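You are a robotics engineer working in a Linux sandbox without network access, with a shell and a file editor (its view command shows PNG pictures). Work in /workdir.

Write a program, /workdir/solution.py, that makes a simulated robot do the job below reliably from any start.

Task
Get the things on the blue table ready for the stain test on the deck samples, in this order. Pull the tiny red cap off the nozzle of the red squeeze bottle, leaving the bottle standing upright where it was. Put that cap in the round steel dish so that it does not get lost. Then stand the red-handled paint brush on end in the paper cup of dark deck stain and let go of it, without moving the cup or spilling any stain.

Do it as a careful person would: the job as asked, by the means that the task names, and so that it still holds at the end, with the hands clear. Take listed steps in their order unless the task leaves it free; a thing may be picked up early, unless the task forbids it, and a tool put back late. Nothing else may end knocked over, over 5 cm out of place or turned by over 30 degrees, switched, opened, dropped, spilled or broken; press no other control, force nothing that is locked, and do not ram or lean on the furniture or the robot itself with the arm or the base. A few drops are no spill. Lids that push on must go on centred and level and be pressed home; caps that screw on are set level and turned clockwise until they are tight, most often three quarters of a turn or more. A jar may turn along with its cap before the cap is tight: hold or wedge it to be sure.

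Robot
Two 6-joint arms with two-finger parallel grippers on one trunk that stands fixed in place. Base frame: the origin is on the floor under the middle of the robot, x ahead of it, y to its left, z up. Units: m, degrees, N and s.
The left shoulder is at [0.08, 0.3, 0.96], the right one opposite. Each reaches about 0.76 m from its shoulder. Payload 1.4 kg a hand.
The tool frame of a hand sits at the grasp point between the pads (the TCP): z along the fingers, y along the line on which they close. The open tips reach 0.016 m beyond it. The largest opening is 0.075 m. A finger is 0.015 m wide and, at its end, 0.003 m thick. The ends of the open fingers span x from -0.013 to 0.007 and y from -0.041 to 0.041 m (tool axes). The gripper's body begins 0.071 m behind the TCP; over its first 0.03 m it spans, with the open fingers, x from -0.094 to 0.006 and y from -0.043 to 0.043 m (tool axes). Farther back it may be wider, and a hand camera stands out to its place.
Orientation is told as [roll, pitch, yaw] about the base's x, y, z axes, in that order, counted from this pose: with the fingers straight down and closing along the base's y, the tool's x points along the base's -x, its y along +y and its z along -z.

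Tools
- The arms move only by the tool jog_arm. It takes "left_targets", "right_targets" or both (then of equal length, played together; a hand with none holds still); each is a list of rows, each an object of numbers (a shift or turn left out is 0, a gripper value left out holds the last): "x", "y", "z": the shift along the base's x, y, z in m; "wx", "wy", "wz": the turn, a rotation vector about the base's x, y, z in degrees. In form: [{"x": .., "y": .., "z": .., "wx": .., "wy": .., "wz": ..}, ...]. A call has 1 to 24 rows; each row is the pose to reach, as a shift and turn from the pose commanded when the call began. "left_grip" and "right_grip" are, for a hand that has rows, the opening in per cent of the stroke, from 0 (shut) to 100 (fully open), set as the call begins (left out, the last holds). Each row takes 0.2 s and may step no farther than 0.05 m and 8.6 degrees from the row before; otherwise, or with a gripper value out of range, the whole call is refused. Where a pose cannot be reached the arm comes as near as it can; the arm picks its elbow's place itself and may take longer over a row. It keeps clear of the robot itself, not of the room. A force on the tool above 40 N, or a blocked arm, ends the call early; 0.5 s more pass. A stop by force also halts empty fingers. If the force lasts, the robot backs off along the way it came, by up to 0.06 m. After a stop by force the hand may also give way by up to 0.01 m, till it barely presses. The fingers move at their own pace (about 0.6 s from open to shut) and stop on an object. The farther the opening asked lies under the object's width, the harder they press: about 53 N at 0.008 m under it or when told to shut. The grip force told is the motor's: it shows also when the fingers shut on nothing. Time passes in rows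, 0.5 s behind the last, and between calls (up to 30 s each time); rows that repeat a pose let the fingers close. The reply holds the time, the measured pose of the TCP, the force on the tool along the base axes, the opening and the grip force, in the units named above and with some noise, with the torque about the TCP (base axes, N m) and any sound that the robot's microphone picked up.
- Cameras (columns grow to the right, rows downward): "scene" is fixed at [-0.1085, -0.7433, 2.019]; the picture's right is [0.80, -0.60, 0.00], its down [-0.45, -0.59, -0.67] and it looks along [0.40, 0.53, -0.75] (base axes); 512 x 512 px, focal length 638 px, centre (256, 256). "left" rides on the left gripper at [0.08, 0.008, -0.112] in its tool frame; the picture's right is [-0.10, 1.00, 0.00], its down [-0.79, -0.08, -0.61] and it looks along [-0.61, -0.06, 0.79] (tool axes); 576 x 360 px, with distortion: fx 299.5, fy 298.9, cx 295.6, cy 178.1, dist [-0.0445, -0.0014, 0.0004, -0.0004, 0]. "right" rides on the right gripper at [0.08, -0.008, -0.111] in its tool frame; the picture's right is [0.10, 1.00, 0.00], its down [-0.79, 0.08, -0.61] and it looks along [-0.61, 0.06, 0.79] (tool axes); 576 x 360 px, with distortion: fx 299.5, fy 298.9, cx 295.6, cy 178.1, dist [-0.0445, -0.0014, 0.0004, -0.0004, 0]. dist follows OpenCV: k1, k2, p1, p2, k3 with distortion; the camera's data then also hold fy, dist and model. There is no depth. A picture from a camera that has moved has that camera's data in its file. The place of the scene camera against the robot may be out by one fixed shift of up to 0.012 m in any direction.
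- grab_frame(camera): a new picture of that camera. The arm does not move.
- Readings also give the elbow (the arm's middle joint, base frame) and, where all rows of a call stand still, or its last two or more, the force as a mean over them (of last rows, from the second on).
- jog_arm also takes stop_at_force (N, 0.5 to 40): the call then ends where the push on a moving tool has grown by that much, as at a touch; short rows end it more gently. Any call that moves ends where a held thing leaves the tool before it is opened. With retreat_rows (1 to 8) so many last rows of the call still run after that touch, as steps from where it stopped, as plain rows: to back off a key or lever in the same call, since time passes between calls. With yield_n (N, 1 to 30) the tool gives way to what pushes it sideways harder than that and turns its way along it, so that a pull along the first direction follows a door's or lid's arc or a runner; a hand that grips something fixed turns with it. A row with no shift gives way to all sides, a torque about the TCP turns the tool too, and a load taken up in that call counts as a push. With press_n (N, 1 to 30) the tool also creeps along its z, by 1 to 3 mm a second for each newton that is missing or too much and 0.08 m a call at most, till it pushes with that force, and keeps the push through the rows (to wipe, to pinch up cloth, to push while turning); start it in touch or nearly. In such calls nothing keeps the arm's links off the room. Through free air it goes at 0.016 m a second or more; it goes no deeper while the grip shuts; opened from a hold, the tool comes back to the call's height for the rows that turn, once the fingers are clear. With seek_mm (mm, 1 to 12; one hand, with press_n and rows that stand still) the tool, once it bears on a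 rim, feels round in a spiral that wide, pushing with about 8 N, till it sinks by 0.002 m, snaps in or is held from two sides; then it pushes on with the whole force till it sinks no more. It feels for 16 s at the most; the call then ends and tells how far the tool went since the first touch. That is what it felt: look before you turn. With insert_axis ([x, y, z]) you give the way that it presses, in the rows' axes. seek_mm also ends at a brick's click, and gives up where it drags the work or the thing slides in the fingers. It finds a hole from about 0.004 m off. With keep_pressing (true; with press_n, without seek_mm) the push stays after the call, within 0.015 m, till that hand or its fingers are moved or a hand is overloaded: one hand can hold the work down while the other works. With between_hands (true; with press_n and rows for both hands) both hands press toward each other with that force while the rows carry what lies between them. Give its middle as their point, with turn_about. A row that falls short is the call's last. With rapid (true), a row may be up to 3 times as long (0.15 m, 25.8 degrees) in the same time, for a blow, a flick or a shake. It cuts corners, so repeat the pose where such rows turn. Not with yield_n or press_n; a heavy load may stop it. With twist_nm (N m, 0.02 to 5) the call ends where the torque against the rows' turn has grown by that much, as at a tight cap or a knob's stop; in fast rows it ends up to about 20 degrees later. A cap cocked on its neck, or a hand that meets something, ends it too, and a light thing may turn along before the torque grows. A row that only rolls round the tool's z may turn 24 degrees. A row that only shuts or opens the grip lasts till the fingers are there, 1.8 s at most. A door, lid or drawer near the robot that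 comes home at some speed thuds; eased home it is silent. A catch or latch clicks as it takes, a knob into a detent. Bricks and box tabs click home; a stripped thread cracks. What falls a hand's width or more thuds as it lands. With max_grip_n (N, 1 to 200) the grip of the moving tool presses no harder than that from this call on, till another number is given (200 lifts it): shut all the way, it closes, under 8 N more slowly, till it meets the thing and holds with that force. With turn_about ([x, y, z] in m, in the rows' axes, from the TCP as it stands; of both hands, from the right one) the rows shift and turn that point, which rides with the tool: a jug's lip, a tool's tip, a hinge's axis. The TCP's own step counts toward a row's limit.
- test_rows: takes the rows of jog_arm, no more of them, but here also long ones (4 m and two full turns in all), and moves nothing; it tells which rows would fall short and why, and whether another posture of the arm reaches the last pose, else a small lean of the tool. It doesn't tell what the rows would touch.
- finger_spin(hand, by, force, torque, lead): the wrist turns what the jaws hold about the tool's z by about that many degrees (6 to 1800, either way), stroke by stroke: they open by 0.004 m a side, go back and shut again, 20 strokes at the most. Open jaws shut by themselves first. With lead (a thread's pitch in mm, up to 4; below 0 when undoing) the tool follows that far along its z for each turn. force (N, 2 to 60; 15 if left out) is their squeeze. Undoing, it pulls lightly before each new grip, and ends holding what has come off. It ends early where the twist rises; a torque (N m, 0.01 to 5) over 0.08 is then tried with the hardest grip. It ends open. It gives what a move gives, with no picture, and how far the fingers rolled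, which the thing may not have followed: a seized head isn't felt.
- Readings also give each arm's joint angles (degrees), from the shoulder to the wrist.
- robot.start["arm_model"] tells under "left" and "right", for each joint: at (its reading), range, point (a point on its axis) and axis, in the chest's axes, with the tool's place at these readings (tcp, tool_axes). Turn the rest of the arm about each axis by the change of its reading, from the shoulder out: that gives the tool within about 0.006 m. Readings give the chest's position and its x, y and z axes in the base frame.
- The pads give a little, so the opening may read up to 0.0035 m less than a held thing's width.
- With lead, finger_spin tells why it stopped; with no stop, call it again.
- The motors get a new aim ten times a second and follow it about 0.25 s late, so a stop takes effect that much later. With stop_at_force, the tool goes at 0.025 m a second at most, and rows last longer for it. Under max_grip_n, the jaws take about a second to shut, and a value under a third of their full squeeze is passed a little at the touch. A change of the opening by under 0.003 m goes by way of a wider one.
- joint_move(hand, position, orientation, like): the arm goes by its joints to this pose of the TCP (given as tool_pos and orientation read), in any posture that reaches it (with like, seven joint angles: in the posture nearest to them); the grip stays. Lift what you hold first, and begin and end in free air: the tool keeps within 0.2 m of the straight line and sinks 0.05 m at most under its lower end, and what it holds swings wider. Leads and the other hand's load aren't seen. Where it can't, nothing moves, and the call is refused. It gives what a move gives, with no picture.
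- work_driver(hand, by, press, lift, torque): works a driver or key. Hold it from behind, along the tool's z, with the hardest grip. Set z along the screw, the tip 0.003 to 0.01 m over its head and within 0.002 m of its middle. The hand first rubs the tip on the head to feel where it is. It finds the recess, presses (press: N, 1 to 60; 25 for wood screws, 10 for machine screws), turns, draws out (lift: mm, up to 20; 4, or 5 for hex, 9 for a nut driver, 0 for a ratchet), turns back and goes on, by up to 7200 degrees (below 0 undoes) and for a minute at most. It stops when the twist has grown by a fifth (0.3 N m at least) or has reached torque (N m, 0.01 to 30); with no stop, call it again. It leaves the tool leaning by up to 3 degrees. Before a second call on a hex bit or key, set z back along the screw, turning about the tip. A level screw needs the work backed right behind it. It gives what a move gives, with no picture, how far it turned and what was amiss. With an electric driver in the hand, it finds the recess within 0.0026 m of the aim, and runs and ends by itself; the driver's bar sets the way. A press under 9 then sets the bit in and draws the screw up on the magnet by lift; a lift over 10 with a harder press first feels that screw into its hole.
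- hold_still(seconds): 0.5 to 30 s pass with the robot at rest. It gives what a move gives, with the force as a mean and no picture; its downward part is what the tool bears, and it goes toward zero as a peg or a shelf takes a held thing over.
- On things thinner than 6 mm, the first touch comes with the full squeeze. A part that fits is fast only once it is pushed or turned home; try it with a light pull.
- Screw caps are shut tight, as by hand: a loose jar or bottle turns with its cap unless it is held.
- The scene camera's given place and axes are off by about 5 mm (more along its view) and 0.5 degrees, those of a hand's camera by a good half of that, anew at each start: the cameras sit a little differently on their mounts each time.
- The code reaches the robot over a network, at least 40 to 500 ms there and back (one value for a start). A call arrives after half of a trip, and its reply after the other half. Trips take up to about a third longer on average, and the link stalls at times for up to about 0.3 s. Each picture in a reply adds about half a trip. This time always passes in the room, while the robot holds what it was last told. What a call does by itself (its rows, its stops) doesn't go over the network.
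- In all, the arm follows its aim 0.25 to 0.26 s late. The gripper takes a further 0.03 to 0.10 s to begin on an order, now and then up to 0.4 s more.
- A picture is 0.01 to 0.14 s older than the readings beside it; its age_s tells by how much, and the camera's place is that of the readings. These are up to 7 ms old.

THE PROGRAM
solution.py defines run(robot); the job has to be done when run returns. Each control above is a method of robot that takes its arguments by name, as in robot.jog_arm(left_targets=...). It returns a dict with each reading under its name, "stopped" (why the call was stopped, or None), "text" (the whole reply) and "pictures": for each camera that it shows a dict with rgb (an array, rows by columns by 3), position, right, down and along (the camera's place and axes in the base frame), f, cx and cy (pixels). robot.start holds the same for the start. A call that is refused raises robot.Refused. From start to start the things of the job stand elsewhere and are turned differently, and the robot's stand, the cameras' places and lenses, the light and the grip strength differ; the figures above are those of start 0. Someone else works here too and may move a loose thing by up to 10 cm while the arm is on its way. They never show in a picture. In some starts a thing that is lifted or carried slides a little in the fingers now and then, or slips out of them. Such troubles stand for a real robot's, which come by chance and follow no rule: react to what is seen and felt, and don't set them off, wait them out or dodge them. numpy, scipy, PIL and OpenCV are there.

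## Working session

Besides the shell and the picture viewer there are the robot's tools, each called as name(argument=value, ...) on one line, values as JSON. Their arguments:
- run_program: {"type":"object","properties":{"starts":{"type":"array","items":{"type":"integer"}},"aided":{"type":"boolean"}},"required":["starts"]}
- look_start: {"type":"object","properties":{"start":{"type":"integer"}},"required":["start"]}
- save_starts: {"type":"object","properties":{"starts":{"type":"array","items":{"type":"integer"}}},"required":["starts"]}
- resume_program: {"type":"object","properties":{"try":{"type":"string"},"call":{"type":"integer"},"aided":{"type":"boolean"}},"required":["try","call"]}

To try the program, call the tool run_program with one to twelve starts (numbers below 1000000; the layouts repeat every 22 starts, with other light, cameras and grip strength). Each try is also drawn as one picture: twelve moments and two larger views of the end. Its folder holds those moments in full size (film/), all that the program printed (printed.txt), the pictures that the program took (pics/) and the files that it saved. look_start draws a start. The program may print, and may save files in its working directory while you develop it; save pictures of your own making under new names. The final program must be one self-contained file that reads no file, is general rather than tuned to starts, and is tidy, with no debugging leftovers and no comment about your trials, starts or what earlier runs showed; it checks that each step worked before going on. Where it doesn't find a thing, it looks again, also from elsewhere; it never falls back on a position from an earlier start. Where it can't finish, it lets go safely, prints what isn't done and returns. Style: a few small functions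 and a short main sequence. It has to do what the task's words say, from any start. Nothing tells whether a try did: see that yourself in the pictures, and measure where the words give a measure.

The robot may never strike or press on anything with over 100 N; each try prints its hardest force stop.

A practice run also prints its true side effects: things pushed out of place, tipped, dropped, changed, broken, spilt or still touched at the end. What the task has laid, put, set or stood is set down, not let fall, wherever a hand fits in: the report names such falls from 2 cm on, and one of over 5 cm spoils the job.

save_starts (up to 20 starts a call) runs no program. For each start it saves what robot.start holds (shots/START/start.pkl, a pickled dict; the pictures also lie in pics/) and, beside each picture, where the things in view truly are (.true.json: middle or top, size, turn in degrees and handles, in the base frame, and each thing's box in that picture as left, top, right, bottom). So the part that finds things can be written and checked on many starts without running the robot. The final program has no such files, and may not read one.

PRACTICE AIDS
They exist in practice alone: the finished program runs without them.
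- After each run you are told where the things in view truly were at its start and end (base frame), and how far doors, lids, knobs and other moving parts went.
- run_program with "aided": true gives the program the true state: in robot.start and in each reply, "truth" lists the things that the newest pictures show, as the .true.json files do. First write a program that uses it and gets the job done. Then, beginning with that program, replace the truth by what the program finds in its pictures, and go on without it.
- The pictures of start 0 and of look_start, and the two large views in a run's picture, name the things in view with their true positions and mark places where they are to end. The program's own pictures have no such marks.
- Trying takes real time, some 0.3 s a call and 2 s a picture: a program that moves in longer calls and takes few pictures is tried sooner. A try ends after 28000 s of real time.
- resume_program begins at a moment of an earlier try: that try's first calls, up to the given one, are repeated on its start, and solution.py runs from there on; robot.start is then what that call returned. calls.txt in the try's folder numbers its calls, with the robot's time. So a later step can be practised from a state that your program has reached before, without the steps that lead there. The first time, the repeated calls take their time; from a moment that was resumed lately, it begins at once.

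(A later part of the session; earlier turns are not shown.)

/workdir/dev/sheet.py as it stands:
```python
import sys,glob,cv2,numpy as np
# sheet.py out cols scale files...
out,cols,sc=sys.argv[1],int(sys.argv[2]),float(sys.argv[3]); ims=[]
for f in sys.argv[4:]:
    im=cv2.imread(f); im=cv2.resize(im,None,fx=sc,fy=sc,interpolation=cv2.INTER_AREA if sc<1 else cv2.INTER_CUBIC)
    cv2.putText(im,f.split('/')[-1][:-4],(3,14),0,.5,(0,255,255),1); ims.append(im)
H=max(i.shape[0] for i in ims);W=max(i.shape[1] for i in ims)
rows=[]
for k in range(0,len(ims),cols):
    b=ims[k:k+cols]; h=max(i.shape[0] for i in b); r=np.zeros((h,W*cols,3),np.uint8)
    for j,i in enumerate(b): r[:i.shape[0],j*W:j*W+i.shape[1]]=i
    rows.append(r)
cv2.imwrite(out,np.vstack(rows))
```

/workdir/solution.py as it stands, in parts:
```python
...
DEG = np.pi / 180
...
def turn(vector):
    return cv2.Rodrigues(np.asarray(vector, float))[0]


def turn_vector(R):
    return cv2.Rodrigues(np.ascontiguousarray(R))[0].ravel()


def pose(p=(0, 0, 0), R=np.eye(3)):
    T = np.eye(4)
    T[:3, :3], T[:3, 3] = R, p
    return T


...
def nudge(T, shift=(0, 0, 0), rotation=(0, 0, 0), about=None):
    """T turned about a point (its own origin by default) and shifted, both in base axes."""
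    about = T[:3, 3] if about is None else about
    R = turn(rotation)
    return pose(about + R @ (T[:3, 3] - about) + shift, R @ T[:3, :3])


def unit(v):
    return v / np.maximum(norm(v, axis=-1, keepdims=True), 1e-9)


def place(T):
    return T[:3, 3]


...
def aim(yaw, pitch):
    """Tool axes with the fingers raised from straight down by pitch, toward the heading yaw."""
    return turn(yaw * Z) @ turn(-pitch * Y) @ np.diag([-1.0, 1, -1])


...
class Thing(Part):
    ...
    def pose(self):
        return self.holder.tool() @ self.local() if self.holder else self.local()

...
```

```bash
cd /workdir; for s in 44 46 50; do echo == $s; grep -v -e refresh -e survey/ runs/012_start$s/trace.txt | awk '$1<60' | cut -c1-190; done
```

```text
== 44
19 survey ['bottle', 'dish', 'cup', 'brush'] [[1.0, 1.0, 1.0, 0.96], [0.91, 0.87, 0.74, 0.99], [0.36, 1.0, 0.84, 0.98], [1.0, 0.72, 0.82, 0.99], [0.97, 0.97, 0.78, 0.93], [0.15, 0.5, 0.79, 0
21 pull_cap left grip 0.045 0.045 0.1
24 pull_cap/watch/locate ['bottle'] [[0.97], [1.0]] d [[-0.0, -0.0, 0.0]] [ 0.6 -1.   0.9 -1.4 -0.5 -2.2]
26 pull_cap left calls 2 miss [ 0.9 -2.1  3.9] [-0.3 -0.7 -0.3] F [-2.0, 0.8, -0.9] t 50.9 w 0.045
28 pull_cap/watch/locate ['bottle'] [[1.0], [1.0]] d [[-0.0, 0.0, 0.0]] [ 0.6 -0.8  0.9 -1.4 -0.5 -2.4]
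29 pull_cap left calls 1 miss [-1.4  0.2 -2.2] [0.3 0.6 0.1] F [-9.6, 3.7, -0.6] t 53.1 w 0.045
31 pull_cap/watch/locate ['bottle'] [[0.94], [1.0]] d [[-0.0, 0.0, 0.0]] [ 0.7 -0.5  0.8 -1.6 -0.6 -2.6]
33 pull_cap left calls 2 miss [ 0.1 -0.9 -0.2] [ 0.   0.1 -0. ] F [-9.5, 2.8, -0.2] t 55.7 w 0.045
35 pull_cap/watch/locate ['bottle'] [[0.88], [0.97]] d [[0.1, -0.1, 0.0]] [ 0.8 -0.6  0.9 -1.5 -0.7 -2.5]
36 pull_cap left calls 1 miss [-0.6 -1.3  0. ] [-0.   0.1 -0. ] F [-3.6, 1.6, -0.2] t 57.0 w 0.045
37 !! pull_cap/take_hold/grip/grip/jog {'heard': 'pop'}
37 pull_cap/take_hold left grip 0 0.0072 52.9
38 pull_cap/tug left calls 1 miss [ 1.1 -0.1 -4.3] [0.2 0.3 0. ] F [-9.0, 2.8, 0.4] t 59.9 w 0.0072
39 !! pull_cap/tug/move/move/follow/jog {'heard': 'snap'}
39 pull_cap/tug left calls 1 miss [ 0.9 -0.2 -3.3] [0.2 0.5 0.1] F [-3.2, 0.3, -0.8] t 60.9 w 0.0072
40 pull_cap/tug left calls 1 miss [ 1.2 -0.1 -3.9] [ 0.2  0.5 -0. ] F [-8.1, 3.8, -1.7] t 61.9 w 0.0072
41 pull_cap/tug left calls 1 miss [ 1.1 -0.1 -3.9] [0.2 0.5 0.1] F [-4.2, 1.3, -1.3] t 62.9 w 0.0072
42 pull_cap/tug left calls 1 miss [ 0.5 -0.5 -3.7] [ 0.1  0.4 -0. ] F [-0.7, 0.6, -1.5] t 64.0 w 0.0072
43 pull_cap/tug left calls 1 miss [ 0.9 -0.1 -3.8] [ 0.2  0.4 -0. ] F [-1.8, -0.2, -2.2] t 65.0 w 0.0072
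44 pull_cap/tug left calls 1 miss [ 0.6 -0.5 -3.8] [ 0.1  0.4 -0. ] F [-0.4, -0.3, -2.2] t 66.0 w 0.0072
45 pull_cap/tug left calls 1 miss [ 0.6 -0.1 -3.8] [ 0.1  0.4 -0. ] F [4.1, -3.1, -2.0] t 67.0 w 0.0072
46 pull_cap/tug left calls 1 miss [ 0.8 -0.  -4. ] [0.2 0.3 0. ] F [1.9, -0.5, -3.3] t 68.1 w 0.0072
47 pull_cap/tug left calls 1 miss [ 0.8 -0.3 -3.7] [0.3 0.4 0. ] F [0.2, -1.2, -2.6] t 69.1 w 0.0072
48 pull_cap/tug left calls 1 miss [ 0.5 -0.6 -3.4] [0.2 0.3 0. ] F [3.2, -1.8, -5.0] t 70.1 w 0.0072
49 pull_cap/tug left calls 1 miss [ 0.9 -0.1 -4.3] [0.2 0.5 0.1] F [0.5, -0.5, -3.6] t 71.2 w 0.0072
50 pull_cap/tug left calls 1 miss [ 0.7 -0.2 -3.7] [ 0.1  0.6 -0. ] F [3.5, -2.4, -3.6] t 72.2 w 0.0072
51 pull_cap/tug left calls 1 miss [ 1.   0.2 -4. ] [ 0.2  0.7 -0. ] F [-5.7, 2.1, -5.4] t 73.2 w 0.0072
52 pull_cap/tug left calls 1 miss [ 1.  -0.  -3.8] [ 0.2  0.7 -0. ] F [-3.5, 1.0, -5.0] t 74.2 w 0.0072
53 pull_cap/tug left calls 1 miss [ 1.1 -0.2 -4.1] [ 0.3  0.7 -0. ] F [-6.5, 2.7, -5.6] t 75.2 w 0.0072
54 pull_cap/tug left calls 1 miss [ 1.  -0.3 -4. ] [0.3 0.8 0.1] F [-7.3, 2.6, -4.3] t 76.3 w 0.0072
55 pull_cap/tug left calls 1 miss [ 1.1 -0.5 -3.1] [0.3 0.6 0.1] F [-3.2, 1.9, -4.7] t 77.3 w 0.0072
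56 pull_cap/tug left calls 1 miss [ 0.4 -0.8 -2.3] [0.2 0.3 0. ] F [-2.7, 1.5, -3.8] t 78.3 w 0.0072
57 pull_cap/tug left calls 1 miss [ 0.5 -0.  -3.1] [0.1 0.2 0.1] F [8.5, -3.0, -5.1] t 79.5 w 0.0072
57 TROUBLE pull_cap/tug the cap does not come off
58 !! stand_clear/lift/follow/jog {'stopped': 'stopped in row 9 (left hand): the held thing left the tool; the commanded pose is now the measured one', 'heard': 'pop, thud'}
58 TROUBLE stand_clear/lift/follow/jog the cap slipped out of the fingers
59 stand_clear left grip 0.045 0.0451 0.1
== 46
19 survey ['bottle', 'dish', 'cup', 'brush'] [[1.0, 1.0, 1.0, 0.87], [0.98, 0.79, 0.82, 0.91], [0.99, 1.0, 0.85, 0.9], [0.0, 0.69, 0.85, 0.91], [1.0, 1.0, 0.79, 0.96], [0.98, 0.5, 0.78, 0.96
21 pull_cap left grip 0.045 0.0449 0.1
24 pull_cap/watch/locate ['bottle'] [[0.94], [1.0]] d [[-0.0, 0.0, 0.0]] [ 0.8 -1.1  1.1 -1.2  0.2 -2.9]
26 pull_cap left calls 2 miss [1.  1.  0.5] [ 0.1 -0.  -0. ] F [-11.0, -0.8, -2.3] t 50.3 w 0.0449
28 pull_cap/watch/locate ['bottle'] [[1.0], [1.0]] d [[0.1, -0.0, 0.0]] [ 0.9 -1.1  1.3 -1.1  0.3 -2.5]
29 pull_cap left calls 1 miss [ 1.4 -1.1 -0.9] [-0.2  0.1 -0. ] F [-9.3, 0.7, 1.1] t 52.7 w 0.0449
31 pull_cap/watch/locate ['bottle'] [[0.83], [1.0]] d [[0.2, -0.1, 0.0]] [ 0.9 -1.4  1.8 -1.3  0.3 -2.3]
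35 pull_cap left calls 4 miss [ 1.6  0.6 -9.4] [-0.   1.1 -0.1] F [8.6, -0.4, -1.3] t 57.2 w 0.0449
37 pull_cap/watch/locate ['bottle'] [[0.79], [0.88]] d [[0.2, 0.4, 0.0]] [ 1.1 -1.7  2.7 -1.4  0.2 -2.6]
40 pull_cap left calls 3 miss [-0.   0.7  1.2] [-0.3 -0.  -0.1] F [-2.6, -1.6, -4.0] t 60.3 w 0.0449
41 pull_cap/take_hold left grip 0 0.0062 57.2
42 pull_cap/tug left calls 1 miss [ 0.4 -0.1 -3.7] [-0.   0.2 -0.1] F [-3.2, -0.7, -0.9] t 63.2 w 0.0062
43 pull_cap/tug left calls 1 miss [ 1.  -1.2 -3.9] [ 0.   0.7 -0.1] F [-8.9, 0.6, -1.7] t 64.2 w 0.0062
44 pull_cap/tug left calls 1 miss [ 0.9  0.6 -3.6] [-0.   0.7  0.2] F [-1.5, -0.4, -1.0] t 65.3 w 0.0062
45 pull_cap/tug left calls 1 miss [ 0.8  0.3 -3.5] [ 0.   0.7 -0. ] F [-2.7, -1.4, -2.5] t 66.3 w 0.0062
46 pull_cap/tug left calls 1 miss [ 0.8  0.6 -4. ] [-0.1  0.7 -0. ] F [-1.2, 0.0, -1.0] t 67.4 w 0.0062
47 pull_cap/tug left calls 1 miss [ 0.9  0.1 -4.1] [-0.1  0.7  0.1] F [0.2, -0.3, -1.1] t 68.5 w 0.0062
48 pull_cap/tug left calls 1 miss [ 0.7  0.5 -3.8] [-0.   0.7 -0. ] F [5.6, -0.3, -0.7] t 69.5 w 0.0062
49 pull_cap/tug left calls 1 miss [ 0.9  0.1 -4. ] [0.2 0.7 0. ] F [0.3, 0.3, -0.3] t 70.7 w 0.0062
50 pull_cap/tug left calls 1 miss [ 0.9  1.  -3.9] [-0.1  0.6  0.1] F [-6.7, -0.8, -1.1] t 71.7 w 0.0062
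51 pull_cap/tug left calls 1 miss [ 0.7 -0.  -3.5] [-0.1  0.6  0.1] F [-0.1, 0.4, -2.6] t 72.8 w 0.0062
52 pull_cap/tug left calls 1 miss [ 0.7  0.1 -4.1] [-0.   0.5  0.1] F [-0.4, 0.3, -0.3] t 73.9 w 0.0062
53 !! pull_cap/tug/move/move/follow/jog {'heard': 'pop'}
53 pull_cap/tug left calls 1 miss [-3.   0.9 21.8] [-0.1 -4.3  0.1] F [-5.8, -0.1, -1.6] t 74.9 w 0.0062
54 pull_cap left calls 1 miss [-6.1 -0.6 21. ] [-0.1 -3.4 -0. ] F [4.4, 0.9, -1.4] t 76.0 w 0.0062
56 pull_cap left calls 1 miss [ 2.9 -0.3  8.3] [ 0.2 -1.  -0.1] F [6.3, 0.4, 1.2] t 78.5 w 0.0062
58 pull_cap/watch/locate ['bottle'] [[0.14], [1.0]] d [[-1.1, 0.5, 0.0]] [ 1.  -1.9  2.6 -1.4  0.2 -2.6]
58 pull_cap/watch/locate/find ['bottle'] [[1.0]] d [[-2.5, -3.1, 0.0]]
58 pull_cap/watch/locate ['bottle'] [[0.14], [1.0]] d [[-0.0, -0.1, 0.0]] [ 1.  -1.9  2.6 -1.4  0.2 -2.6]
58 TROUBLE pull_cap/watch the bottle is not where the left hand looks for it
== 50
19 survey ['bottle', 'dish', 'cup', 'brush'] [[0.73, 1.0, 1.0, 0.94], [1.0, 1.0, 0.25, 0.88], [0.0, 1.0, 0.3, 0.77], [0.17, 1.0, 0.96, 0.95], [0.92, 1.0, 0.47, 0.96], [0.42, 1.0, 0.92, 0.94]
21 pull_cap right grip 0.045 0.045 0.0
24 pull_cap/watch/locate ['bottle'] [[0.87], [0.74]] d [[0.2, 0.1, 0.0]] [ 1.  -1.2  0.7 -1.5 -0.1  1.7]
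25 pull_cap right calls 1 miss [-0.7 -4.4 -2. ] [-0.5  0.8 -0.3] F [-10.5, -4.0, -2.0] t 55.8 w 0.045
27 pull_cap/watch/locate ['bottle'] [[0.95], [0.74]] d [[0.1, 0.1, 0.0]] [ 1.  -1.5  1.2 -1.3 -0.1  1.4]
28 pull_cap right calls 1 miss [-0.3  0.   0.4] [-0.3  0.  -0.1] F [-8.6, -2.8, 0.0] t 58.8 w 0.045
30 pull_cap/watch/locate ['bottle'] [[0.89], [0.73]] d [[0.9, 0.8, 0.0]] [ 0.8 -2.1  2.5 -1.5 -0.2  1. ]
32 pull_cap right calls 2 miss [1.6 0.3 0.1] [-0.  -0.2  0. ] F [-9.7, -4.5, -1.4] t 62.1 w 0.045
34 pull_cap/watch/locate ['bottle'] [[0.77], [0.72]] d [[0.6, 0.6, 0.0]] [ 0.8 -2.7  3.4 -1.4 -0.3  0.8]
36 pull_cap right calls 2 miss [-0.1  1.   0.1] [-0.1  0.4  0.2] F [-1.4, -0.3, -0.5] t 65.2 w 0.045
37 pull_cap/take_hold right grip 0 0.0073 59.9
38 pull_cap/tug right calls 1 miss [ 0.7  0.2 -3.7] [-0.2  0.4 -0. ] F [-8.1, -3.1, -1.2] t 68.3 w 0.0073
39 pull_cap/tug right calls 1 miss [ 1.1  0.1 -3.7] [-0.3  0.7  0.1] F [-6.5, -2.6, -1.0] t 69.5 w 0.0073
40 pull_cap/tug right calls 1 miss [ 0.7  0.5 -3.9] [-0.3  0.6 -0. ] F [-1.6, -1.1, 0.3] t 70.7 w 0.0073
41 pull_cap/tug right calls 1 miss [ 0.9  0.4 -3.9] [-0.2  0.7  0. ] F [0.2, -0.8, 0.8] t 71.9 w 0.0073
42 pull_cap/tug right calls 1 miss [ 0.6  0.4 -4.4] [-0.1  0.4  0.1] F [-10.0, -4.3, -1.0] t 73.2 w 0.0073
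43 !! pull_cap/tug/move/move/follow/jog {'heard': 'pop'}
43 pull_cap/tug right calls 1 miss [ 0.2 -0.5  1.8] [ 0.4 -0.8 -0.1] F [-11.2, -4.1, -1.4] t 74.5 w 0.0073
44 pull_cap/tug right calls 1 miss [-0.1  0.3 -2.8] [ 0.3 -0.6  0. ] F [-1.9, -1.2, -2.3] t 75.7 w 0.0073
45 pull_cap/tug right calls 1 miss [ 1.  -0.  -1.6] [-0.   0.1  0. ] F [-9.5, -3.3, -2.6] t 76.8 w 0.0073
46 pull_cap right calls 1 miss [-2.1 -0.5  1.9] [ 0.2 -0.   0.1] F [-0.4, 0.3, -2.5] t 77.8 w 0.0073
48 pull_cap right calls 1 miss [-1.3  0.3 12.8] [ 0.5 -1.2  0.3] F [9.7, 3.1, 2.8] t 80.4 w 0.0073
50 pull_cap/watch/locate ['bottle'] [[0.14], [0.72]] d [[-2.1, -1.0, 0.0]] [ 0.9 -2.9  3.3 -1.5 -0.3  0.8]
50 pull_cap/watch/locate/find ['bottle'] [[0.72]] d [[-0.9, 0.1, 0.0]]
50 pull_cap/watch/locate ['bottle'] [[0.14], [0.72]] d [[-0.0, -0.0, 0.0]] [ 0.9 -2.9  3.3 -1.5 -0.3  0.8]
50 TROUBLE pull_cap/watch the bottle is not where the right hand looks for it
52 !! pull_cap/grip/grip/jog {'heard': 'thud'}
52 pull_cap right grip 0.045 0.0455 0.1
55 pull_cap/watch/locate ['bottle'] [[0.72], [0.72]] d [[-0.0, -0.0, 0.0]] [ 0.9 -3.   3.1 -1.6 -0.3  0.8]
57 pull_cap right calls 2 miss [-1.1  0.7  1.5] [ 0.  -0.1  0.2] F [-10.6, -4.0, -1.8] t 91.1 w 0.0455
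59 pull_cap/watch/locate ['bottle'] [[0.97], [0.72]] d [[-0.1, -0.1, 0.0]] [ 1.  -2.7  3.2 -1.6 -0.4  0.9]
```

```bash
cd /workdir; grep -v -e refresh -e survey/ runs/012_start52/trace.txt | awk '$1<120' | cut -c1-190
```

```text
19 survey ['bottle', 'dish', 'cup', 'brush'] [[1.0, 0.88, 1.0, 0.98], [0.9, 0.91, 0.66, 0.91], [0.75, 1.0, 0.51, 0.91], [0.92, 0.87, 0.98, 0.89], [0.99, 0.98, 0.74, 0.98], [0.64, 0.6, 0.96, 
21 pull_cap left grip 0.045 0.0452 0.1
24 pull_cap/watch/locate ['bottle'] [[0.97], [1.0]] d [[0.1, -0.0, 0.0]] [-0.  -0.5 -0.1  0.4 -0.2  0.1]
25 pull_cap left calls 1 miss [-0.6 -0.7 -0.4] [-0.1  0.4 -0.2] F [-5.9, 2.7, -3.8] t 54.6 w 0.0452
27 pull_cap/watch/locate ['bottle'] [[0.95], [1.0]] d [[0.0, -0.0, 0.0]] [ 0.1 -0.5  0.2  0.7 -0.4  0.7]
30 pull_cap left calls 3 miss [-0.7 -0.9 -3.4] [ 0.1  0.2 -0. ] F [0.3, 0.2, 2.0] t 59.7 w 0.0452
32 pull_cap/watch/locate ['bottle'] [[0.92], [0.98]] d [[0.1, 0.0, 0.0]] [ 0.2 -0.9  0.6  0.9 -0.5  0.5]
34 pull_cap left calls 2 miss [ 0.7 -0.5  0.8] [0.2 0.1 0. ] F [-10.5, 2.4, -2.4] t 63.2 w 0.0452
36 pull_cap/watch/locate ['bottle'] [[0.87], [0.81]] d [[0.0, 0.2, 0.0]] [ 0.4 -0.7  0.7  0.6 -0.5  0.6]
37 pull_cap left calls 1 miss [ 0.7 -1.2 -0.3] [-0.1 -0.1 -0.1] F [1.9, -1.1, 0.8] t 65.3 w 0.0452
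38 pull_cap/take_hold left grip 0 0.0074 55.4
39 pull_cap/tug left calls 1 miss [ 0.   0.1 -3.9] [0. 0. 0.] F [-1.4, -0.5, -0.3] t 68.3 w 0.0074
40 !! pull_cap/tug/move/move/follow/jog {'heard': 'pop'}
40 pull_cap/tug left calls 1 miss [-0.5 -0.3 -3.8] [0.2 0.5 0. ] F [-2.9, 0.4, -4.2] t 69.5 w 0.0074
41 !! pull_cap/tug/move/move/follow/jog {'heard': 'snap'}
41 pull_cap/tug left calls 1 miss [-0.4  0.  -3.8] [0.2 0.7 0. ] F [-1.7, 0.7, -1.9] t 70.7 w 0.0074
42 pull_cap/tug left calls 1 miss [-0.3  0.4 -3.7] [0.1 0.8 0. ] F [-3.4, 0.8, -3.4] t 71.9 w 0.0074
43 pull_cap/tug left calls 1 miss [-0.1  0.5 -4. ] [0.1 0.7 0. ] F [-2.8, 1.0, -1.9] t 73.2 w 0.0074
44 pull_cap/tug left calls 1 miss [-0.2  0.4 -3.8] [0.1 0.7 0. ] F [-3.2, 1.2, -2.7] t 74.4 w 0.0074
45 pull_cap/tug left calls 1 miss [-0.2  0.2 -3.9] [0.3 0.7 0. ] F [-4.6, 1.2, -2.8] t 75.6 w 0.0074
46 pull_cap/tug left calls 1 miss [-0.3  0.1 -3.4] [0.2 0.6 0.1] F [3.7, -0.4, -0.6] t 76.8 w 0.0074
47 pull_cap/tug left calls 1 miss [-0.3 -0.2 -4.2] [0.2 0.6 0. ] F [-3.1, 1.6, -3.3] t 78.1 w 0.0074
48 pull_cap/tug left calls 1 miss [-0.5 -0.9 -3.7] [0.3 0.6 0. ] F [-6.3, 2.1, -4.9] t 79.3 w 0.0074
49 pull_cap/tug left calls 1 miss [ 0.5  0.  -4.2] [0.3 0.6 0.1] F [-7.5, 1.8, -4.2] t 80.5 w 0.0074
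50 pull_cap/tug left calls 1 miss [ 0.5  0.  -3.8] [0.3 0.6 0.1] F [-8.5, 3.1, -5.8] t 81.7 w 0.0074
51 pull_cap/tug left calls 1 miss [ 0.4 -0.4 -3.7] [ 0.3  0.6 -0.3] F [-2.7, 0.7, -4.0] t 82.9 w 0.0074
52 pull_cap/tug left calls 1 miss [ 0.7 -0.3 -2.8] [ 0.2  0.4 -0.3] F [-3.3, 1.1, -3.7] t 84.2 w 0.0074
53 pull_cap/tug left calls 1 miss [ 0.7 -0.  -3.4] [0.1 0.4 0. ] F [-3.6, 1.3, -5.5] t 85.4 w 0.0074
54 pull_cap/tug left calls 1 miss [ 0.9 -0.  -1.8] [-0.   0.1  0.3] F [1.1, -1.1, -4.8] t 86.6 w 0.0074
55 pull_cap/tug left calls 1 miss [ 1.   0.1 -4. ] [ 0.  -0.   0.2] F [-2.7, 2.0, -5.0] t 87.8 w 0.0074
56 TROUBLE pull_cap/tug/move/move/follow/jog the cap slipped out of the fingers
57 stand_clear left grip 0.045 0.0447 0.1
60 pull_cap left grip 0.045 0.0447 0.0
63 pull_cap/watch/locate ['bottle'] [[0.97], [1.0]] d [[0.0, -0.0, 0.0]] [ 0.1 -0.9  0.4  0.4 -0.1  0.2]
64 pull_cap left calls 1 miss [-0.5 -0.   4.6] [-0.1 -0.5  0.1] F [1.8, -0.5, 1.5] t 107.4 w 0.0447
66 pull_cap/watch/locate ['bottle'] [[0.94], [1.0]] d [[0.1, -0.0, 0.0]] [ 0.1 -0.8  0.6  0.5 -0.3  0.6]
68 pull_cap left calls 2 miss [0.8 0.1 0.9] [-0.3 -0.3  0.1] F [-2.2, -0.8, 0.6] t 111.7 w 0.0447
70 pull_cap/watch/locate ['bottle'] [[0.92], [0.98]] d [[0.1, 0.0, 0.0]] [ 0.4 -0.9  0.8  0.5 -0.4  0.6]
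72 pull_cap left calls 2 miss [-0.8  0.1 -1.4] [ 0.3  0.2 -0.1] F [-9.6, 2.8, -3.5] t 115.2 w 0.0447
74 pull_cap/watch/locate ['bottle'] [[0.9], [0.87]] d [[-0.0, -0.1, 0.0]] [ 0.5 -0.6  0.7  0.2 -0.3  0.6]
75 pull_cap left calls 1 miss [ 0.5 -0.2 -0.2] [ 0.1 -0.3  0. ] F [2.2, -0.7, 0.5] t 117.3 w 0.0447
76 pull_cap/take_hold left grip 0 0.0074 55.2
77 !! pull_cap/tug/move/move/follow/jog {'heard': 'pop'}
77 pull_cap/tug left calls 1 miss [ 0.4 -0.2  0. ] [-0.1 -0.1 -0.1] F [-4.7, 0.9, -1.8] t 120.3 w 0.0074
78 pull_cap/tug left calls 1 miss [ 0.4  0.3 -4.9] [0.1 0.3 0.1] F [-7.7, 2.9, -2.8] t 121.5 w 0.0074
79 pull_cap/tug left calls 1 miss [-0.2 -0.9 -0.6] [0.1 0.3 0. ] F [1.5, 0.1, -0.5] t 122.7 w 0.0074
80 pull_cap/tug left calls 1 miss [ 0.5  0.2 -3.8] [0.1 0.3 0. ] F [-4.1, 0.4, -2.8] t 124.0 w 0.0074
81 pull_cap/tug left calls 1 miss [ 0.6  0.3 -0.7] [ 0.1 -0.1  0.1] F [-0.4, 0.1, -1.0] t 125.2 w 0.0074
82 pull_cap left calls 1 miss [ 0.7 -0.1 -2.3] [ 0.1 -0.   0.1] F [3.8, -2.0, -1.3] t 126.5 w 0.0074
84 pull_cap left calls 1 miss [ 2.6 -0.5 10.6] [-0.4 -1.1  0. ] F [9.0, -3.6, 3.3] t 129.0 w 0.0074
86 pull_cap/watch/locate ['bottle'] [[0.73], [1.0]] d [[-0.1, 0.0, 0.0]] [ 0.4 -0.8  0.6  0.1 -0.3  0.6]
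90 put_cap_in_dish/watch/locate ['dish'] [[0.97], [0.88]] d [[-0.1, -0.0, 0.0]] [ 0.4 -0.4  0.5 -0.6  0.3  0.4]
92 put_cap_in_dish/set_down left calls 2 miss [-0.8  1.5 -2.2] [0.4 0.3 0.3] F [2.6, -2.6, 3.1] t 139.2 w 0.0074
93 put_cap_in_dish/set_down left calls 1 miss [ 1.7 -1.2 -0.5] [-0.3 -0.  -0.1] F [4.4, -3.2, 1.7] t 140.5 w 0.0074
94 put_cap_in_dish/set_down/let_go left grip 0.04 0.0405 0.2
95 put_cap_in_dish left calls 1 miss [-0.5  0.6 -9.6] [ 0.   1.3 -0.2] F [-2.7, 0.1, -3.6] t 144.9 w 0.0405
97 put_cap_in_dish/watch/locate ['dish'] [[1.0], [0.92]] d [[0.1, -0.1, 0.0]] [ 0.4 -0.5  0.6 -0.7  0.4  0.3]
97 specks [[0.459, 0.155, 0.917], [0.608, 0.382, 0.917]]
100 stand_brush/fetch_brush/turn_brush/pick_brush right grip 0.06 0.0601 0.0
103 stand_brush/fetch_brush/turn_brush/pick_brush/watch/locate ['brush'] [[0.93], [0.97]] d [[0.2, 0.2, 0.0]] [-0.9 -0.7  1.4  0.  -1.7 -0.3]
104 stand_brush/fetch_brush/turn_brush/pick_brush right calls 1 miss [-0.1 -3.  -0.1] [-0.2  0.2 -0.1] F [-5.6, -4.0, 0.8] t 167.6 w 0.0601
106 stand_brush/fetch_brush/turn_brush/pick_brush/watch/locate ['brush'] [[0.94], [0.9]] d [[0.5, 0.3, 0.0]] [-1.1 -0.5  1.5 -0.6 -1.6 -0.5]
107 stand_brush/fetch_brush/turn_brush/pick_brush right calls 1 miss [-0.8 -0.2 -0.5] [-0.1 -0.   0.3] F [-10.3, -5.4, -2.2] t 170.0 w 0.0601
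109 stand_brush/fetch_brush/turn_brush/pick_brush/watch/locate ['brush'] [[0.9], [0.68]] d [[0.2, 0.3, 0.0]] [-1.2 -0.5  1.6 -0.8 -1.6 -0.5]
111 stand_brush/fetch_brush/turn_brush/pick_brush right calls 2 miss [ 0.8  0.6 -1.9] [ 0. -0.  0.] F [-1.6, -0.4, 2.2] t 173.3 w 0.0601
112 stand_brush/fetch_brush/turn_brush/pick_brush/take_hold right grip 0 0.0236 54.6
113 !! stand_brush/fetch_brush/turn_brush/pick_brush/lift/follow/jog {'stopped': 'stopped in row 9 (right hand): the held thing left the tool; the commanded pose is now the measured one'}
113 TROUBLE stand_brush/fetch_brush/turn_brush/pick_brush/lift/follow/jog the brush slipped out of the fingers
114 stand_clear right grip 0.045 0.0454 0.1
116 brush_in_cup False
```

```bash
cd /workdir; cat > dev/e6.py <<'E'
SIDE='left'
def rd(r):
    roll, pitch, yaw = np.array(r[SIDE+"_orientation"]) * DEG
    return pose(r[SIDE+"_tool_pos"], turn(yaw * Z) @ turn(pitch * Y) @ turn(roll * X) @ aim(0, 0))
def run(robot):
    r=robot.start
    T0=rd(r)
    for k in range(16):
        T=rd(r); d=place(T0)-place(T); d[2]=.007; w=turn_vector(T0[:3,:3]@T[:3,:3].T)/DEG
        rows=[dict(zip(('x','y','z','wx','wy','wz'),(np.r_[d,w]*s).tolist())) for s in (.5,1)]
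        r=robot.jog_arm(**{SIDE+'_targets':rows}); T=rd(r)
        g2=robot.grab_frame(camera=SIDE)
        t=[(t['centre'],t.get('tilt')) for t in g2['truth'] if t['name'][:5] in('red s','nozzl')]
        print(k,((place(T)-place(T0))*1000).round(1),(turn_vector(T[:3,:3]@T0[:3,:3].T)/DEG).round(1),r[SIDE+'_force'][2],r[SIDE+'_grip_width'],r.get('heard',''),t)
        if r.get('heard') or r['stopped']: break
E
cat src/a*.py dev/e6.py > solution.py; python3 dev/sheet.py dev/s.jpg 3 0.7 runs/012_start44/pics/0{30,34}_left.png runs/012_start46/pics/0{30,36,55}_left.png runs/012_start50/pics/0{33,47}_right.png runs/012_start52/pics/0{35,83}_left.png
```

```text
[ WARN:0@0.008] global loadsave.cpp:275 findDecoder imread_('runs/012_start44/pics/030_left.png'): can't open/read file: check file path/integrity
Traceback (most recent call last):
  File "/workdir/dev/sheet.py", line 5, in <module>
    im=cv2.imread(f); im=cv2.resize(im,None,fx=sc,fy=sc,interpolation=cv2.INTER_AREA if sc<1 else cv2.INTER_CUBIC)
                         ~~~~~~~~~~^^^^^^^^^^^^^^^^^^^^^^^^^^^^^^^^^^^^^^^^^^^^^^^^^^^^^^^^^^^^^^^^^^^^^^^^^^^^^^^
cv2.error: OpenCV(4.12.0) /io/opencv/modules/imgproc/src/resize.cpp:4208: error: (-215:Assertion failed) !ssize.empty() in function 'resize'
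```

resume_program(try="runs/012_start44", call=40, aided=true)

```text
start 44: the program ran to its end; ended at 77 s after 24 calls; force stops 0; side effects: none; picture: runs/013_start44/film.png
truly, at the start (base frame, m): red squeeze bottle middle [0.727, 0.015, 1.006], turned -180.0 degrees; nozzle cap middle [0.727, 0.015, 1.119], turned -180.0 degrees; steel parts dish middle [0.454, 0.183, 0.921], turned 121.0 degrees; paint brush middle [0.442, -0.085, 0.908], turned -28.0 degrees; stain cup top [0.634, -0.24, 0.905], turned 45.0 degrees
truly, at the end (base frame, m): red squeeze bottle middle [0.732, 0.014, 1.006], turned -179.0 degrees; nozzle cap middle [0.732, 0.014, 1.119], turned -179.0 degrees; steel parts dish middle [0.454, 0.183, 0.921], turned 121.0 degrees; paint brush middle [0.442, -0.085, 0.908], turned -28.0 degrees; red can cap middle [0.808, 0.112, 1.082], turned -165.0 degrees; spray paint can middle [0.808, 0.112, 0.991], turned -165.0 degrees; plastic deck sample middle [0.877, -0.162, 0.988], turned -89.0 degrees; cup of deck stain middle [0.634, -0.24, 0.956], turned 45.0 degrees; black battery pack middle [0.923, 0.179, 0.925], turned -78.0 degrees; treated pine sample middle [0.877, -0.308, 0.988], turned -90.0 degrees; pine plank middle [0.882, -0.317, 0.957], turned -90.0 degrees
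0 [ 0.4 -0.5  0.2] [0.2 0.5 0.1] -2.6 0.0075  [([0.728, 0.015, 1.007], 0), ([0.729, 0.015, 1.119], 1)]
1 [ 0.9 -0.2  1.2] [ 0.2  0.8 -0. ] -3.5 0.0075  [([0.728, 0.015, 1.007], 1), ([0.729, 0.014, 1.119], 1)]
2 [ 1.6 -0.4  1.1] [0.4 1.3 0.1] -3.1 0.0075  [([0.728, 0.015, 1.007], 1), ([0.73, 0.014, 1.119], 2)]
3 [ 1.7 -0.7  0.9] [0.6 1.3 0.1] -3.4 0.0075  [([0.728, 0.015, 1.007], 1), ([0.73, 0.014, 1.12], 2)]
4 [ 0.7 -0.2  1.8] [0.4 0.8 0.1] -1.4 0.0075  [([0.728, 0.015, 1.007], 1), ([0.729, 0.015, 1.119], 1)]
5 [1.1 0.  2.2] [0.3 0.8 0.2] -3.0 0.0075  [([0.728, 0.015, 1.007], 1), ([0.73, 0.015, 1.119], 1)]
6 [ 1.8 -0.3  2.5] [ 0.5  1.2 -0.2] -4.7 0.0075  [([0.728, 0.015, 1.007], 1), ([0.73, 0.014, 1.12], 2)]
7 [ 1.3 -0.8  5.2] [ 0.2  0.8 -0.1] -3.9 0.0075  [([0.728, 0.015, 1.009], 1), ([0.73, 0.014, 1.122], 1)]
8 [1.7 0.4 6.4] [ 0.3  0.6 -0. ] -3.7 0.0075  [([0.728, 0.016, 1.01], 1), ([0.73, 0.015, 1.123], 1)]
9 [ 1.  -1.2  8.2] [ 0.1  0.3 -0.1] -5.1 0.0075  [([0.728, 0.015, 1.012], 1), ([0.73, 0.015, 1.125], 1)]
10 [-3.6  1.9 41.8] [-1.7 -4.2  0. ] -3.3 0.009  [([0.732, 0.014, 1.007], 0), ([0.732, 0.014, 1.119], 0)]
11 [-5.7  1.6 65.2] [-2.6 -6.2 -0. ] 0.4 0.0002  [([0.732, 0.014, 1.006], 0), ([0.732, 0.014, 1.119], 0)]
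```

View /workdir/dev/s.jpg

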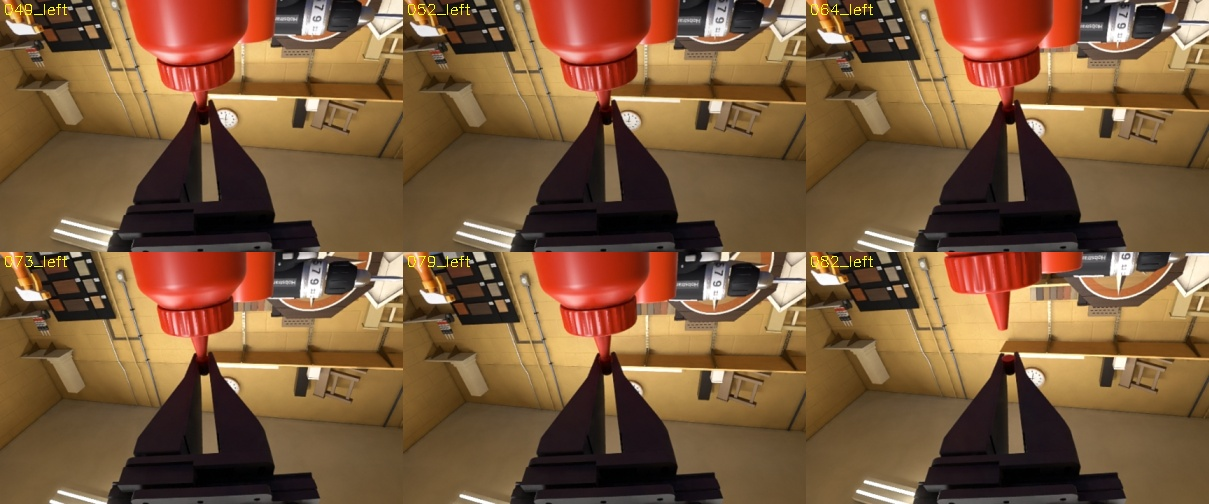

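```bash
cd /workdir; cat > dev/e7.py <<'E'
SIDE='left'; MODE='@M'
def rd(r):
    roll, pitch, yaw = np.array(r[SIDE+"_orientation"]) * DEG
    return pose(r[SIDE+"_tool_pos"], turn(yaw * Z) @ turn(pitch * Y) @ turn(roll * X) @ aim(0, 0))
def run(robot):
    r=robot.start
    T0=rd(r); fwd=unit(T0[:3,2]*[1,1,0]); side=np.cross(Z,fwd)
    for k in range(12):
        T=rd(r); a=k+1
        G={'roll':nudge(T0,rotation=fwd*1.5*a*DEG),'pitch':nudge(T0,rotation=-side*1.5*a*DEG),'side':nudge(T0,side*.001*a),'twist':nudge(T0,rotation=Z*3*a*DEG)}[MODE]
        d=place(G)-place(T); d[2]=.002; w=turn_vector(G[:3,:3]@T[:3,:3].T)/DEG
        rows=[dict(zip(('x','y','z','wx','wy','wz'),(np.r_[d,w]*s).tolist())) for s in (.5,1)]
        r=robot.jog_arm(**{SIDE+'_targets':rows}); T=rd(r)
        g2=robot.grab_frame(camera=SIDE)
        t=[(t['centre'],t.get('tilt'),t.get('yaw')) for t in g2['truth'] if t['name'][:5] in('red s','nozzl')]
        print(k,((place(T)-place(T0))*1000).round(1),(turn_vector(T[:3,:3]@T0[:3,:3].T)/DEG).round(1),r[SIDE+'_force'][2],r[SIDE+'_grip_width'],r.get('heard',''),t)
        if r.get('heard') or r['stopped']: break
E
cat src/a*.py dev/e7.py | sed 's/@M/roll/' > solution.py
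```

```text
(no output)
```

resume_program(try="runs/012_start44", call=40, aided=true)

```text
start 44: the program ran to its end; ended at 76 s after 24 calls; force stops 0; side effects: ketchup/cap is still touched; picture: runs/014_start44/film.png
truly, at the start (base frame, m): red squeeze bottle middle [0.727, 0.015, 1.006], turned -180.0 degrees; nozzle cap middle [0.727, 0.015, 1.119], turned -180.0 degrees; steel parts dish middle [0.454, 0.183, 0.921], turned 121.0 degrees; paint brush middle [0.442, -0.085, 0.908], turned -28.0 degrees; stain cup top [0.634, -0.24, 0.905], turned 45.0 degrees
truly, at the end (base frame, m): red squeeze bottle middle [0.73, 0.017, 0.995]; nozzle cap middle [0.728, 0.014, 1.119], turned 180.0 degrees; steel parts dish middle [0.454, 0.183, 0.921], turned 121.0 degrees; paint brush middle [0.442, -0.085, 0.908], turned -28.0 degrees; red can cap middle [0.808, 0.112, 1.082], turned -165.0 degrees; spray paint can middle [0.808, 0.112, 0.991], turned -165.0 degrees; plastic deck sample middle [0.877, -0.162, 0.988], turned -89.0 degrees; cup of deck stain middle [0.634, -0.24, 0.956], turned 45.0 degrees; black battery pack middle [0.923, 0.179, 0.925], turned -78.0 degrees; treated pine sample middle [0.877, -0.308, 0.988], turned -90.0 degrees; pine plank middle [0.882, -0.317, 0.957], turned -90.0 degrees
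0 [-0.1 -0.2  0.2] [ 0.8 -0.1  0. ] -1.0 0.0075  [([0.728, 0.015, 1.007], 0, -180.0), ([0.728, 0.015, 1.119], 1, -180.0)]
1 [-0.3 -1.1  0.6] [ 2.4 -0.8 -0.2] -1.6 0.0075  [([0.727, 0.014, 1.007], 0, 180.0), ([0.728, 0.014, 1.119], 2, -180.0)]
2 [-0.1 -1.4  0.9] [ 4.2 -1.4 -0.3] -4.6 0.0075  [([0.728, 0.014, 1.007], 0, 179.0), ([0.728, 0.013, 1.119], 4, -180.0)]
3 [ 0.  -1.6  0.6] [ 5.5 -1.8 -0.4] -2.1 0.0072  [([0.728, 0.014, 1.007], 1, 179.0), ([0.728, 0.013, 1.119], 4, 180.0)]
4 [ 0.  -0.7  0.8] [ 6.9 -2.5  0.1] 0.3 0.0072  [([0.728, 0.015, 1.007], 0, 178.0), ([0.728, 0.014, 1.119], 5, 180.0)]
5 [ 0.  -1.   0.7] [ 8.2 -3.1 -0.3] -1.8 0.0071  [([0.728, 0.015, 1.007], 1, 178.0), ([0.728, 0.013, 1.119], 6, 179.0)]
6 [ 0.1 -1.1  0.8] [ 9.7 -3.8 -0.2] -2.7 0.0071  [([0.729, 0.015, 1.007], 1, 177.0), ([0.728, 0.013, 1.119], 6, 178.0)]
7 [ 0.6 -0.1  0.3] [11.4 -4.3  0. ] -2.2 0.0072  [([0.729, 0.016, 0.995], None, None), ([0.73, 0.017, 1.119], 7, 178.0)]
8 [1.  1.6 0.6] [12.2 -4.8 -0.3] -1.4 0.0072  [([0.73, 0.016, 0.995], None, None), ([0.729, 0.015, 1.119], 8, 178.0)]
9 [0.7 1.  0.5] [13.8 -5.4 -0.1] -2.3 0.0076  [([0.73, 0.017, 0.995], None, None), ([0.729, 0.015, 1.119], 9, 179.0)]
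10 [0.7 0.5 0.5] [15.  -6.  -0.2] -2.8 0.0076  [([0.73, 0.017, 0.995], None, None), ([0.729, 0.014, 1.119], 10, 179.0)]
11 [ 0.7 -0.1 -0.2] [16.5 -6.5  0.1] -3.9 0.0076  [([0.73, 0.017, 0.995], None, None), ([0.729, 0.014, 1.119], 12, 180.0)]
```

```bash
cd /workdir; cat src/a*.py dev/e7.py | sed 's/@M/twist/' > solution.py
```

```text
(no output)
```

resume_program(try="runs/012_start44", call=40, aided=true)

```text
start 44: the program ran to its end; ended at 76 s after 24 calls; force stops 0; side effects: ketchup/cap is still touched; picture: runs/015_start44/film.png
truly, at the start (base frame, m): red squeeze bottle middle [0.727, 0.015, 1.006], turned -180.0 degrees; nozzle cap middle [0.727, 0.015, 1.119], turned -180.0 degrees; steel parts dish middle [0.454, 0.183, 0.921], turned 121.0 degrees; paint brush middle [0.442, -0.085, 0.908], turned -28.0 degrees; stain cup top [0.634, -0.24, 0.905], turned 45.0 degrees
truly, at the end (base frame, m): red squeeze bottle middle [0.733, 0.021, 1.007], turned -157.0 degrees; nozzle cap middle [0.732, 0.019, 1.12], turned -145.0 degrees; steel parts dish middle [0.454, 0.183, 0.921], turned 121.0 degrees; paint brush middle [0.442, -0.085, 0.908], turned -28.0 degrees; red can cap middle [0.808, 0.112, 1.082], turned -165.0 degrees; spray paint can middle [0.808, 0.112, 0.991], turned -165.0 degrees; plastic deck sample middle [0.877, -0.162, 0.988], turned -89.0 degrees; black battery pack middle [0.923, 0.179, 0.925], turned -78.0 degrees; cup of deck stain middle [0.634, -0.24, 0.956], turned 45.0 degrees; treated pine sample middle [0.877, -0.308, 0.988], turned -90.0 degrees; pine plank middle [0.882, -0.317, 0.957], turned -90.0 degrees
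truly, parts that move: drill clutch ring turns from 0 (shut) to 330 (open) degrees: 210 at the start, 210 to 210 on the way, 210 at the end
0 [-0.6 -1.3  0.6] [-0.1  0.3  2.3] -2.4 0.0075  [([0.728, 0.015, 1.007], 0, -180.0), ([0.729, 0.016, 1.119], 0, -177.0)]
1 [-0.6  0.8  0. ] [0.3 0.4 5.9] -0.9 0.0075  [([0.728, 0.016, 1.007], 0, -180.0), ([0.728, 0.016, 1.119], 1, -174.0)]
2 [ 1.  -0.7  0.6] [0.3 0.4 9. ] -1.6 0.0075  [([0.729, 0.015, 1.007], 1, -179.0), ([0.73, 0.016, 1.119], 1, -171.0)]
3 [ 1.1 -0.9  0.9] [ 0.   0.3 12.4] -1.6 0.0075  [([0.729, 0.016, 1.007], 1, -178.0), ([0.731, 0.017, 1.12], 1, -167.0)]
4 [-0.3 -0.2  0.6] [ 0.5  0.3 14.5] 0.1 0.0075  [([0.729, 0.016, 1.007], 1, -176.0), ([0.729, 0.017, 1.119], 1, -165.0)]
5 [1.2 1.8 0.5] [-0.  -0.2 18.2] -2.2 0.0075  [([0.731, 0.018, 1.007], 1, -172.0), ([0.73, 0.019, 1.119], 2, -161.0)]
6 [0.9 0.4 0.7] [ 0.6  0.1 21.5] -2.6 0.0075  [([0.731, 0.019, 1.007], 1, -168.0), ([0.73, 0.019, 1.119], 1, -157.0)]
7 [0.6 1.4 0.9] [ 0.2  0.2 24.3] -2.6 0.0075  [([0.731, 0.021, 1.007], 1, -164.0), ([0.73, 0.021, 1.119], 1, -154.0)]
8 [0.7 0.7 1. ] [ 0.6  0.  27.1] -3.3 0.0075  [([0.731, 0.022, 1.007], 0, -162.0), ([0.73, 0.021, 1.119], 1, -151.0)]
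9 [  2.6  -0.9 -10.4] [ 1.6  1.4 30.5] -2.8 0.0075  [([0.73, 0.021, 1.007], 1, -158.0), ([0.73, 0.02, 1.119], 1, -147.0)]
10 [-6.   4.5 22.5] [-2.6 -3.  32.7] 0.0 0.0075  [([0.73, 0.021, 1.007], 1, -158.0), ([0.731, 0.02, 1.119], 1, -145.0)]
11 [-1.5  1.6  0.5] [-0.2 -0.9 32.7] -1.3 0.0075  [([0.733, 0.021, 1.007], 1, -158.0), ([0.732, 0.019, 1.12], 1, -145.0)]
```

```bash
cd /workdir; cat src/a*.py dev/e7.py | sed 's/@M/side/' > solution.py
```

```text
(no output)
```

resume_program(try="runs/012_start44", call=40, aided=true)

```text
start 44: the program ran to its end; ended at 76 s after 24 calls; force stops 0; side effects: ketchup/cap is still touched; picture: runs/016_start44/film.png
truly, at the start (base frame, m): red squeeze bottle middle [0.727, 0.015, 1.006], turned -180.0 degrees; nozzle cap middle [0.727, 0.015, 1.119], turned -180.0 degrees; steel parts dish middle [0.454, 0.183, 0.921], turned 121.0 degrees; paint brush middle [0.442, -0.085, 0.908], turned -28.0 degrees; stain cup top [0.634, -0.24, 0.905], turned 45.0 degrees
truly, at the end (base frame, m): red squeeze bottle middle [0.732, 0.024, 1.007], turned -179.0 degrees; nozzle cap middle [0.734, 0.026, 1.12], turned -179.0 degrees; steel parts dish middle [0.454, 0.183, 0.921], turned 121.0 degrees; paint brush middle [0.442, -0.085, 0.908], turned -28.0 degrees; red can cap middle [0.808, 0.112, 1.082], turned -165.0 degrees; spray paint can middle [0.808, 0.112, 0.991], turned -165.0 degrees; plastic deck sample middle [0.877, -0.162, 0.988], turned -89.0 degrees; black battery pack middle [0.923, 0.179, 0.925], turned -78.0 degrees; cup of deck stain middle [0.634, -0.24, 0.956], turned 45.0 degrees; treated pine sample middle [0.877, -0.308, 0.988], turned -90.0 degrees; pine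 plank middle [0.882, -0.317, 0.957], turned -90.0 degrees
0 [0.  0.3 0.2] [-0.   0.   0.1] -1.1 0.0075  [([0.728, 0.015, 1.007], 0, -180.0), ([0.728, 0.015, 1.119], 0, -180.0)]
1 [0.3 0.6 0.2] [ 0.1 -0.  -0.1] -1.0 0.0075  [([0.728, 0.015, 1.007], 0, 180.0), ([0.728, 0.015, 1.119], 0, 180.0)]
2 [1.7 1.7 0.6] [ 0.4  0.6 -0.2] -3.7 0.0075  [([0.728, 0.016, 1.007], 1, 180.0), ([0.729, 0.016, 1.119], 1, 180.0)]
3 [1.6 2.  1. ] [ 0.3  0.5 -0.1] -0.6 0.0075  [([0.728, 0.016, 1.007], 1, 180.0), ([0.73, 0.016, 1.119], 1, 180.0)]
4 [1.7 4.2 1. ] [-0.2  0.2 -0. ] 0.1 0.0075  [([0.728, 0.017, 1.007], 1, 180.0), ([0.73, 0.019, 1.12], 0, 180.0)]
5 [2.5 5.2 1. ] [-0.2  0.2 -0.2] -0.7 0.0075  [([0.729, 0.017, 1.007], 1, 180.0), ([0.73, 0.019, 1.12], 0, 180.0)]
6 [2.9 6.1 1. ] [-0.1  0.2 -0.1] -1.8 0.0075  [([0.729, 0.018, 1.007], 2, 180.0), ([0.731, 0.02, 1.12], 0, 180.0)]
7 [2.9 6.6 1.2] [-0.1  0.2 -0.1] -1.9 0.0075  [([0.729, 0.018, 1.007], 2, 180.0), ([0.731, 0.021, 1.12], 0, 180.0)]
8 [3.3 7.5 1.6] [-0.1  0.2 -0. ] -2.1 0.0075  [([0.729, 0.018, 1.007], 2, -180.0), ([0.731, 0.021, 1.12], 0, -180.0)]
9 [3.6 8.9 1.5] [-0.1  0.2  0.1] -2.1 0.0075  [([0.73, 0.019, 1.007], 2, -179.0), ([0.732, 0.023, 1.12], 0, -179.0)]
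10 [ 4.8 10.4  1.1] [0.3 0.3 0.1] -3.2 0.0075  [([0.732, 0.023, 1.007], 1, -179.0), ([0.733, 0.024, 1.12], 0, -179.0)]
11 [ 5.6 12.4  1.6] [ 0.1  0.4 -0. ] -3.2 0.0075  [([0.732, 0.024, 1.007], 2, -179.0), ([0.734, 0.026, 1.12], 0, -179.0)]
```

```bash
cd /workdir; ls runs/014_start44/pics | head -20; python3 - <<'E'
import pickle,glob,json
L=pickle.load(open('runs/007_start1/log.pkl','rb'))
for tag,r in L[-3:]:
    print(tag,[t for t in r.get('truth',[]) if t['name'][:3] in('red','noz')])
import collections
c=collections.Counter()
for f in glob.glob('shots/*/pics/*.true.json'):
    for t in json.load(open(f))['things']:
        if t['name'].startswith('red sq'): c[(t['centre'][2],tuple(t.keys()))]+=1
print(c)
E
python3 dev/sheet.py dev/s.jpg 3 0.7 $(ls runs/014_start44/pics/*left.png | sed -n '1p;4p;7p;8p;10p;12p')
```

```text
053_left.json
053_left.png
055_left.json
055_left.png
057_left.json
057_left.png
060_left.json
060_left.png
062_left.json
062_left.png
064_left.json
064_left.png
066_left.json
066_left.png
068_left.json
068_left.png
071_left.json
071_left.png
073_left.json
073_left.png
pull [{'name': 'red squeeze bottle', 'centre': [0.579, 0.169, 1.006], 'size': [0.057, 0.057, 0.213], 'yaw': -95.0, 'tilt': 0, 'foot_top_z': [0.9, 1.113]}, {'name': 'nozzle cap', 'centre': [0.582, 0.167, 1.147], 'size': [0.009, 0.009, 0.012], 'yaw': -93.0, 'tilt': 2, 'foot_top_z': [1.141, 1.153]}, {'name': 'red can cap', 'centre': [0.808, 0.162, 1.082], 'size': [0.063, 0.063, 0.048], 'yaw': -165.0, 'tilt': 0, 'foot_top_z': [1.058, 1.106]}]
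p [{'name': 'red squeeze bottle', 'centre': [0.579, 0.169, 1.006], 'size': [0.057, 0.057, 0.213], 'yaw': -95.0, 'tilt': 0, 'foot_top_z': [0.9, 1.113]}, {'name': 'nozzle cap', 'centre': [0.582, 0.167, 1.147], 'size': [0.009, 0.009, 0.012], 'yaw': -93.0, 'tilt': 2, 'foot_top_z': [1.141, 1.154]}]
p [{'name': 'red squeeze bottle', 'centre': [0.579, 0.169, 1.006], 'size': [0.057, 0.057, 0.213], 'yaw': -95.0, 'tilt': 0, 'foot_top_z': [0.9, 1.113]}, {'name': 'nozzle cap', 'centre': [0.582, 0.167, 1.147], 'size': [0.009, 0.009, 0.012], 'yaw': -93.0, 'tilt': 2, 'foot_top_z': [1.141, 1.154]}]
Counter({(1.006, ('name', 'centre', 'size', 'yaw', 'tilt', 'foot_top_z', 'box')): 91, (1.006, ('name', 'centre', 'size', 'yaw', 'tilt', 'foot_top_z')): 26})
```

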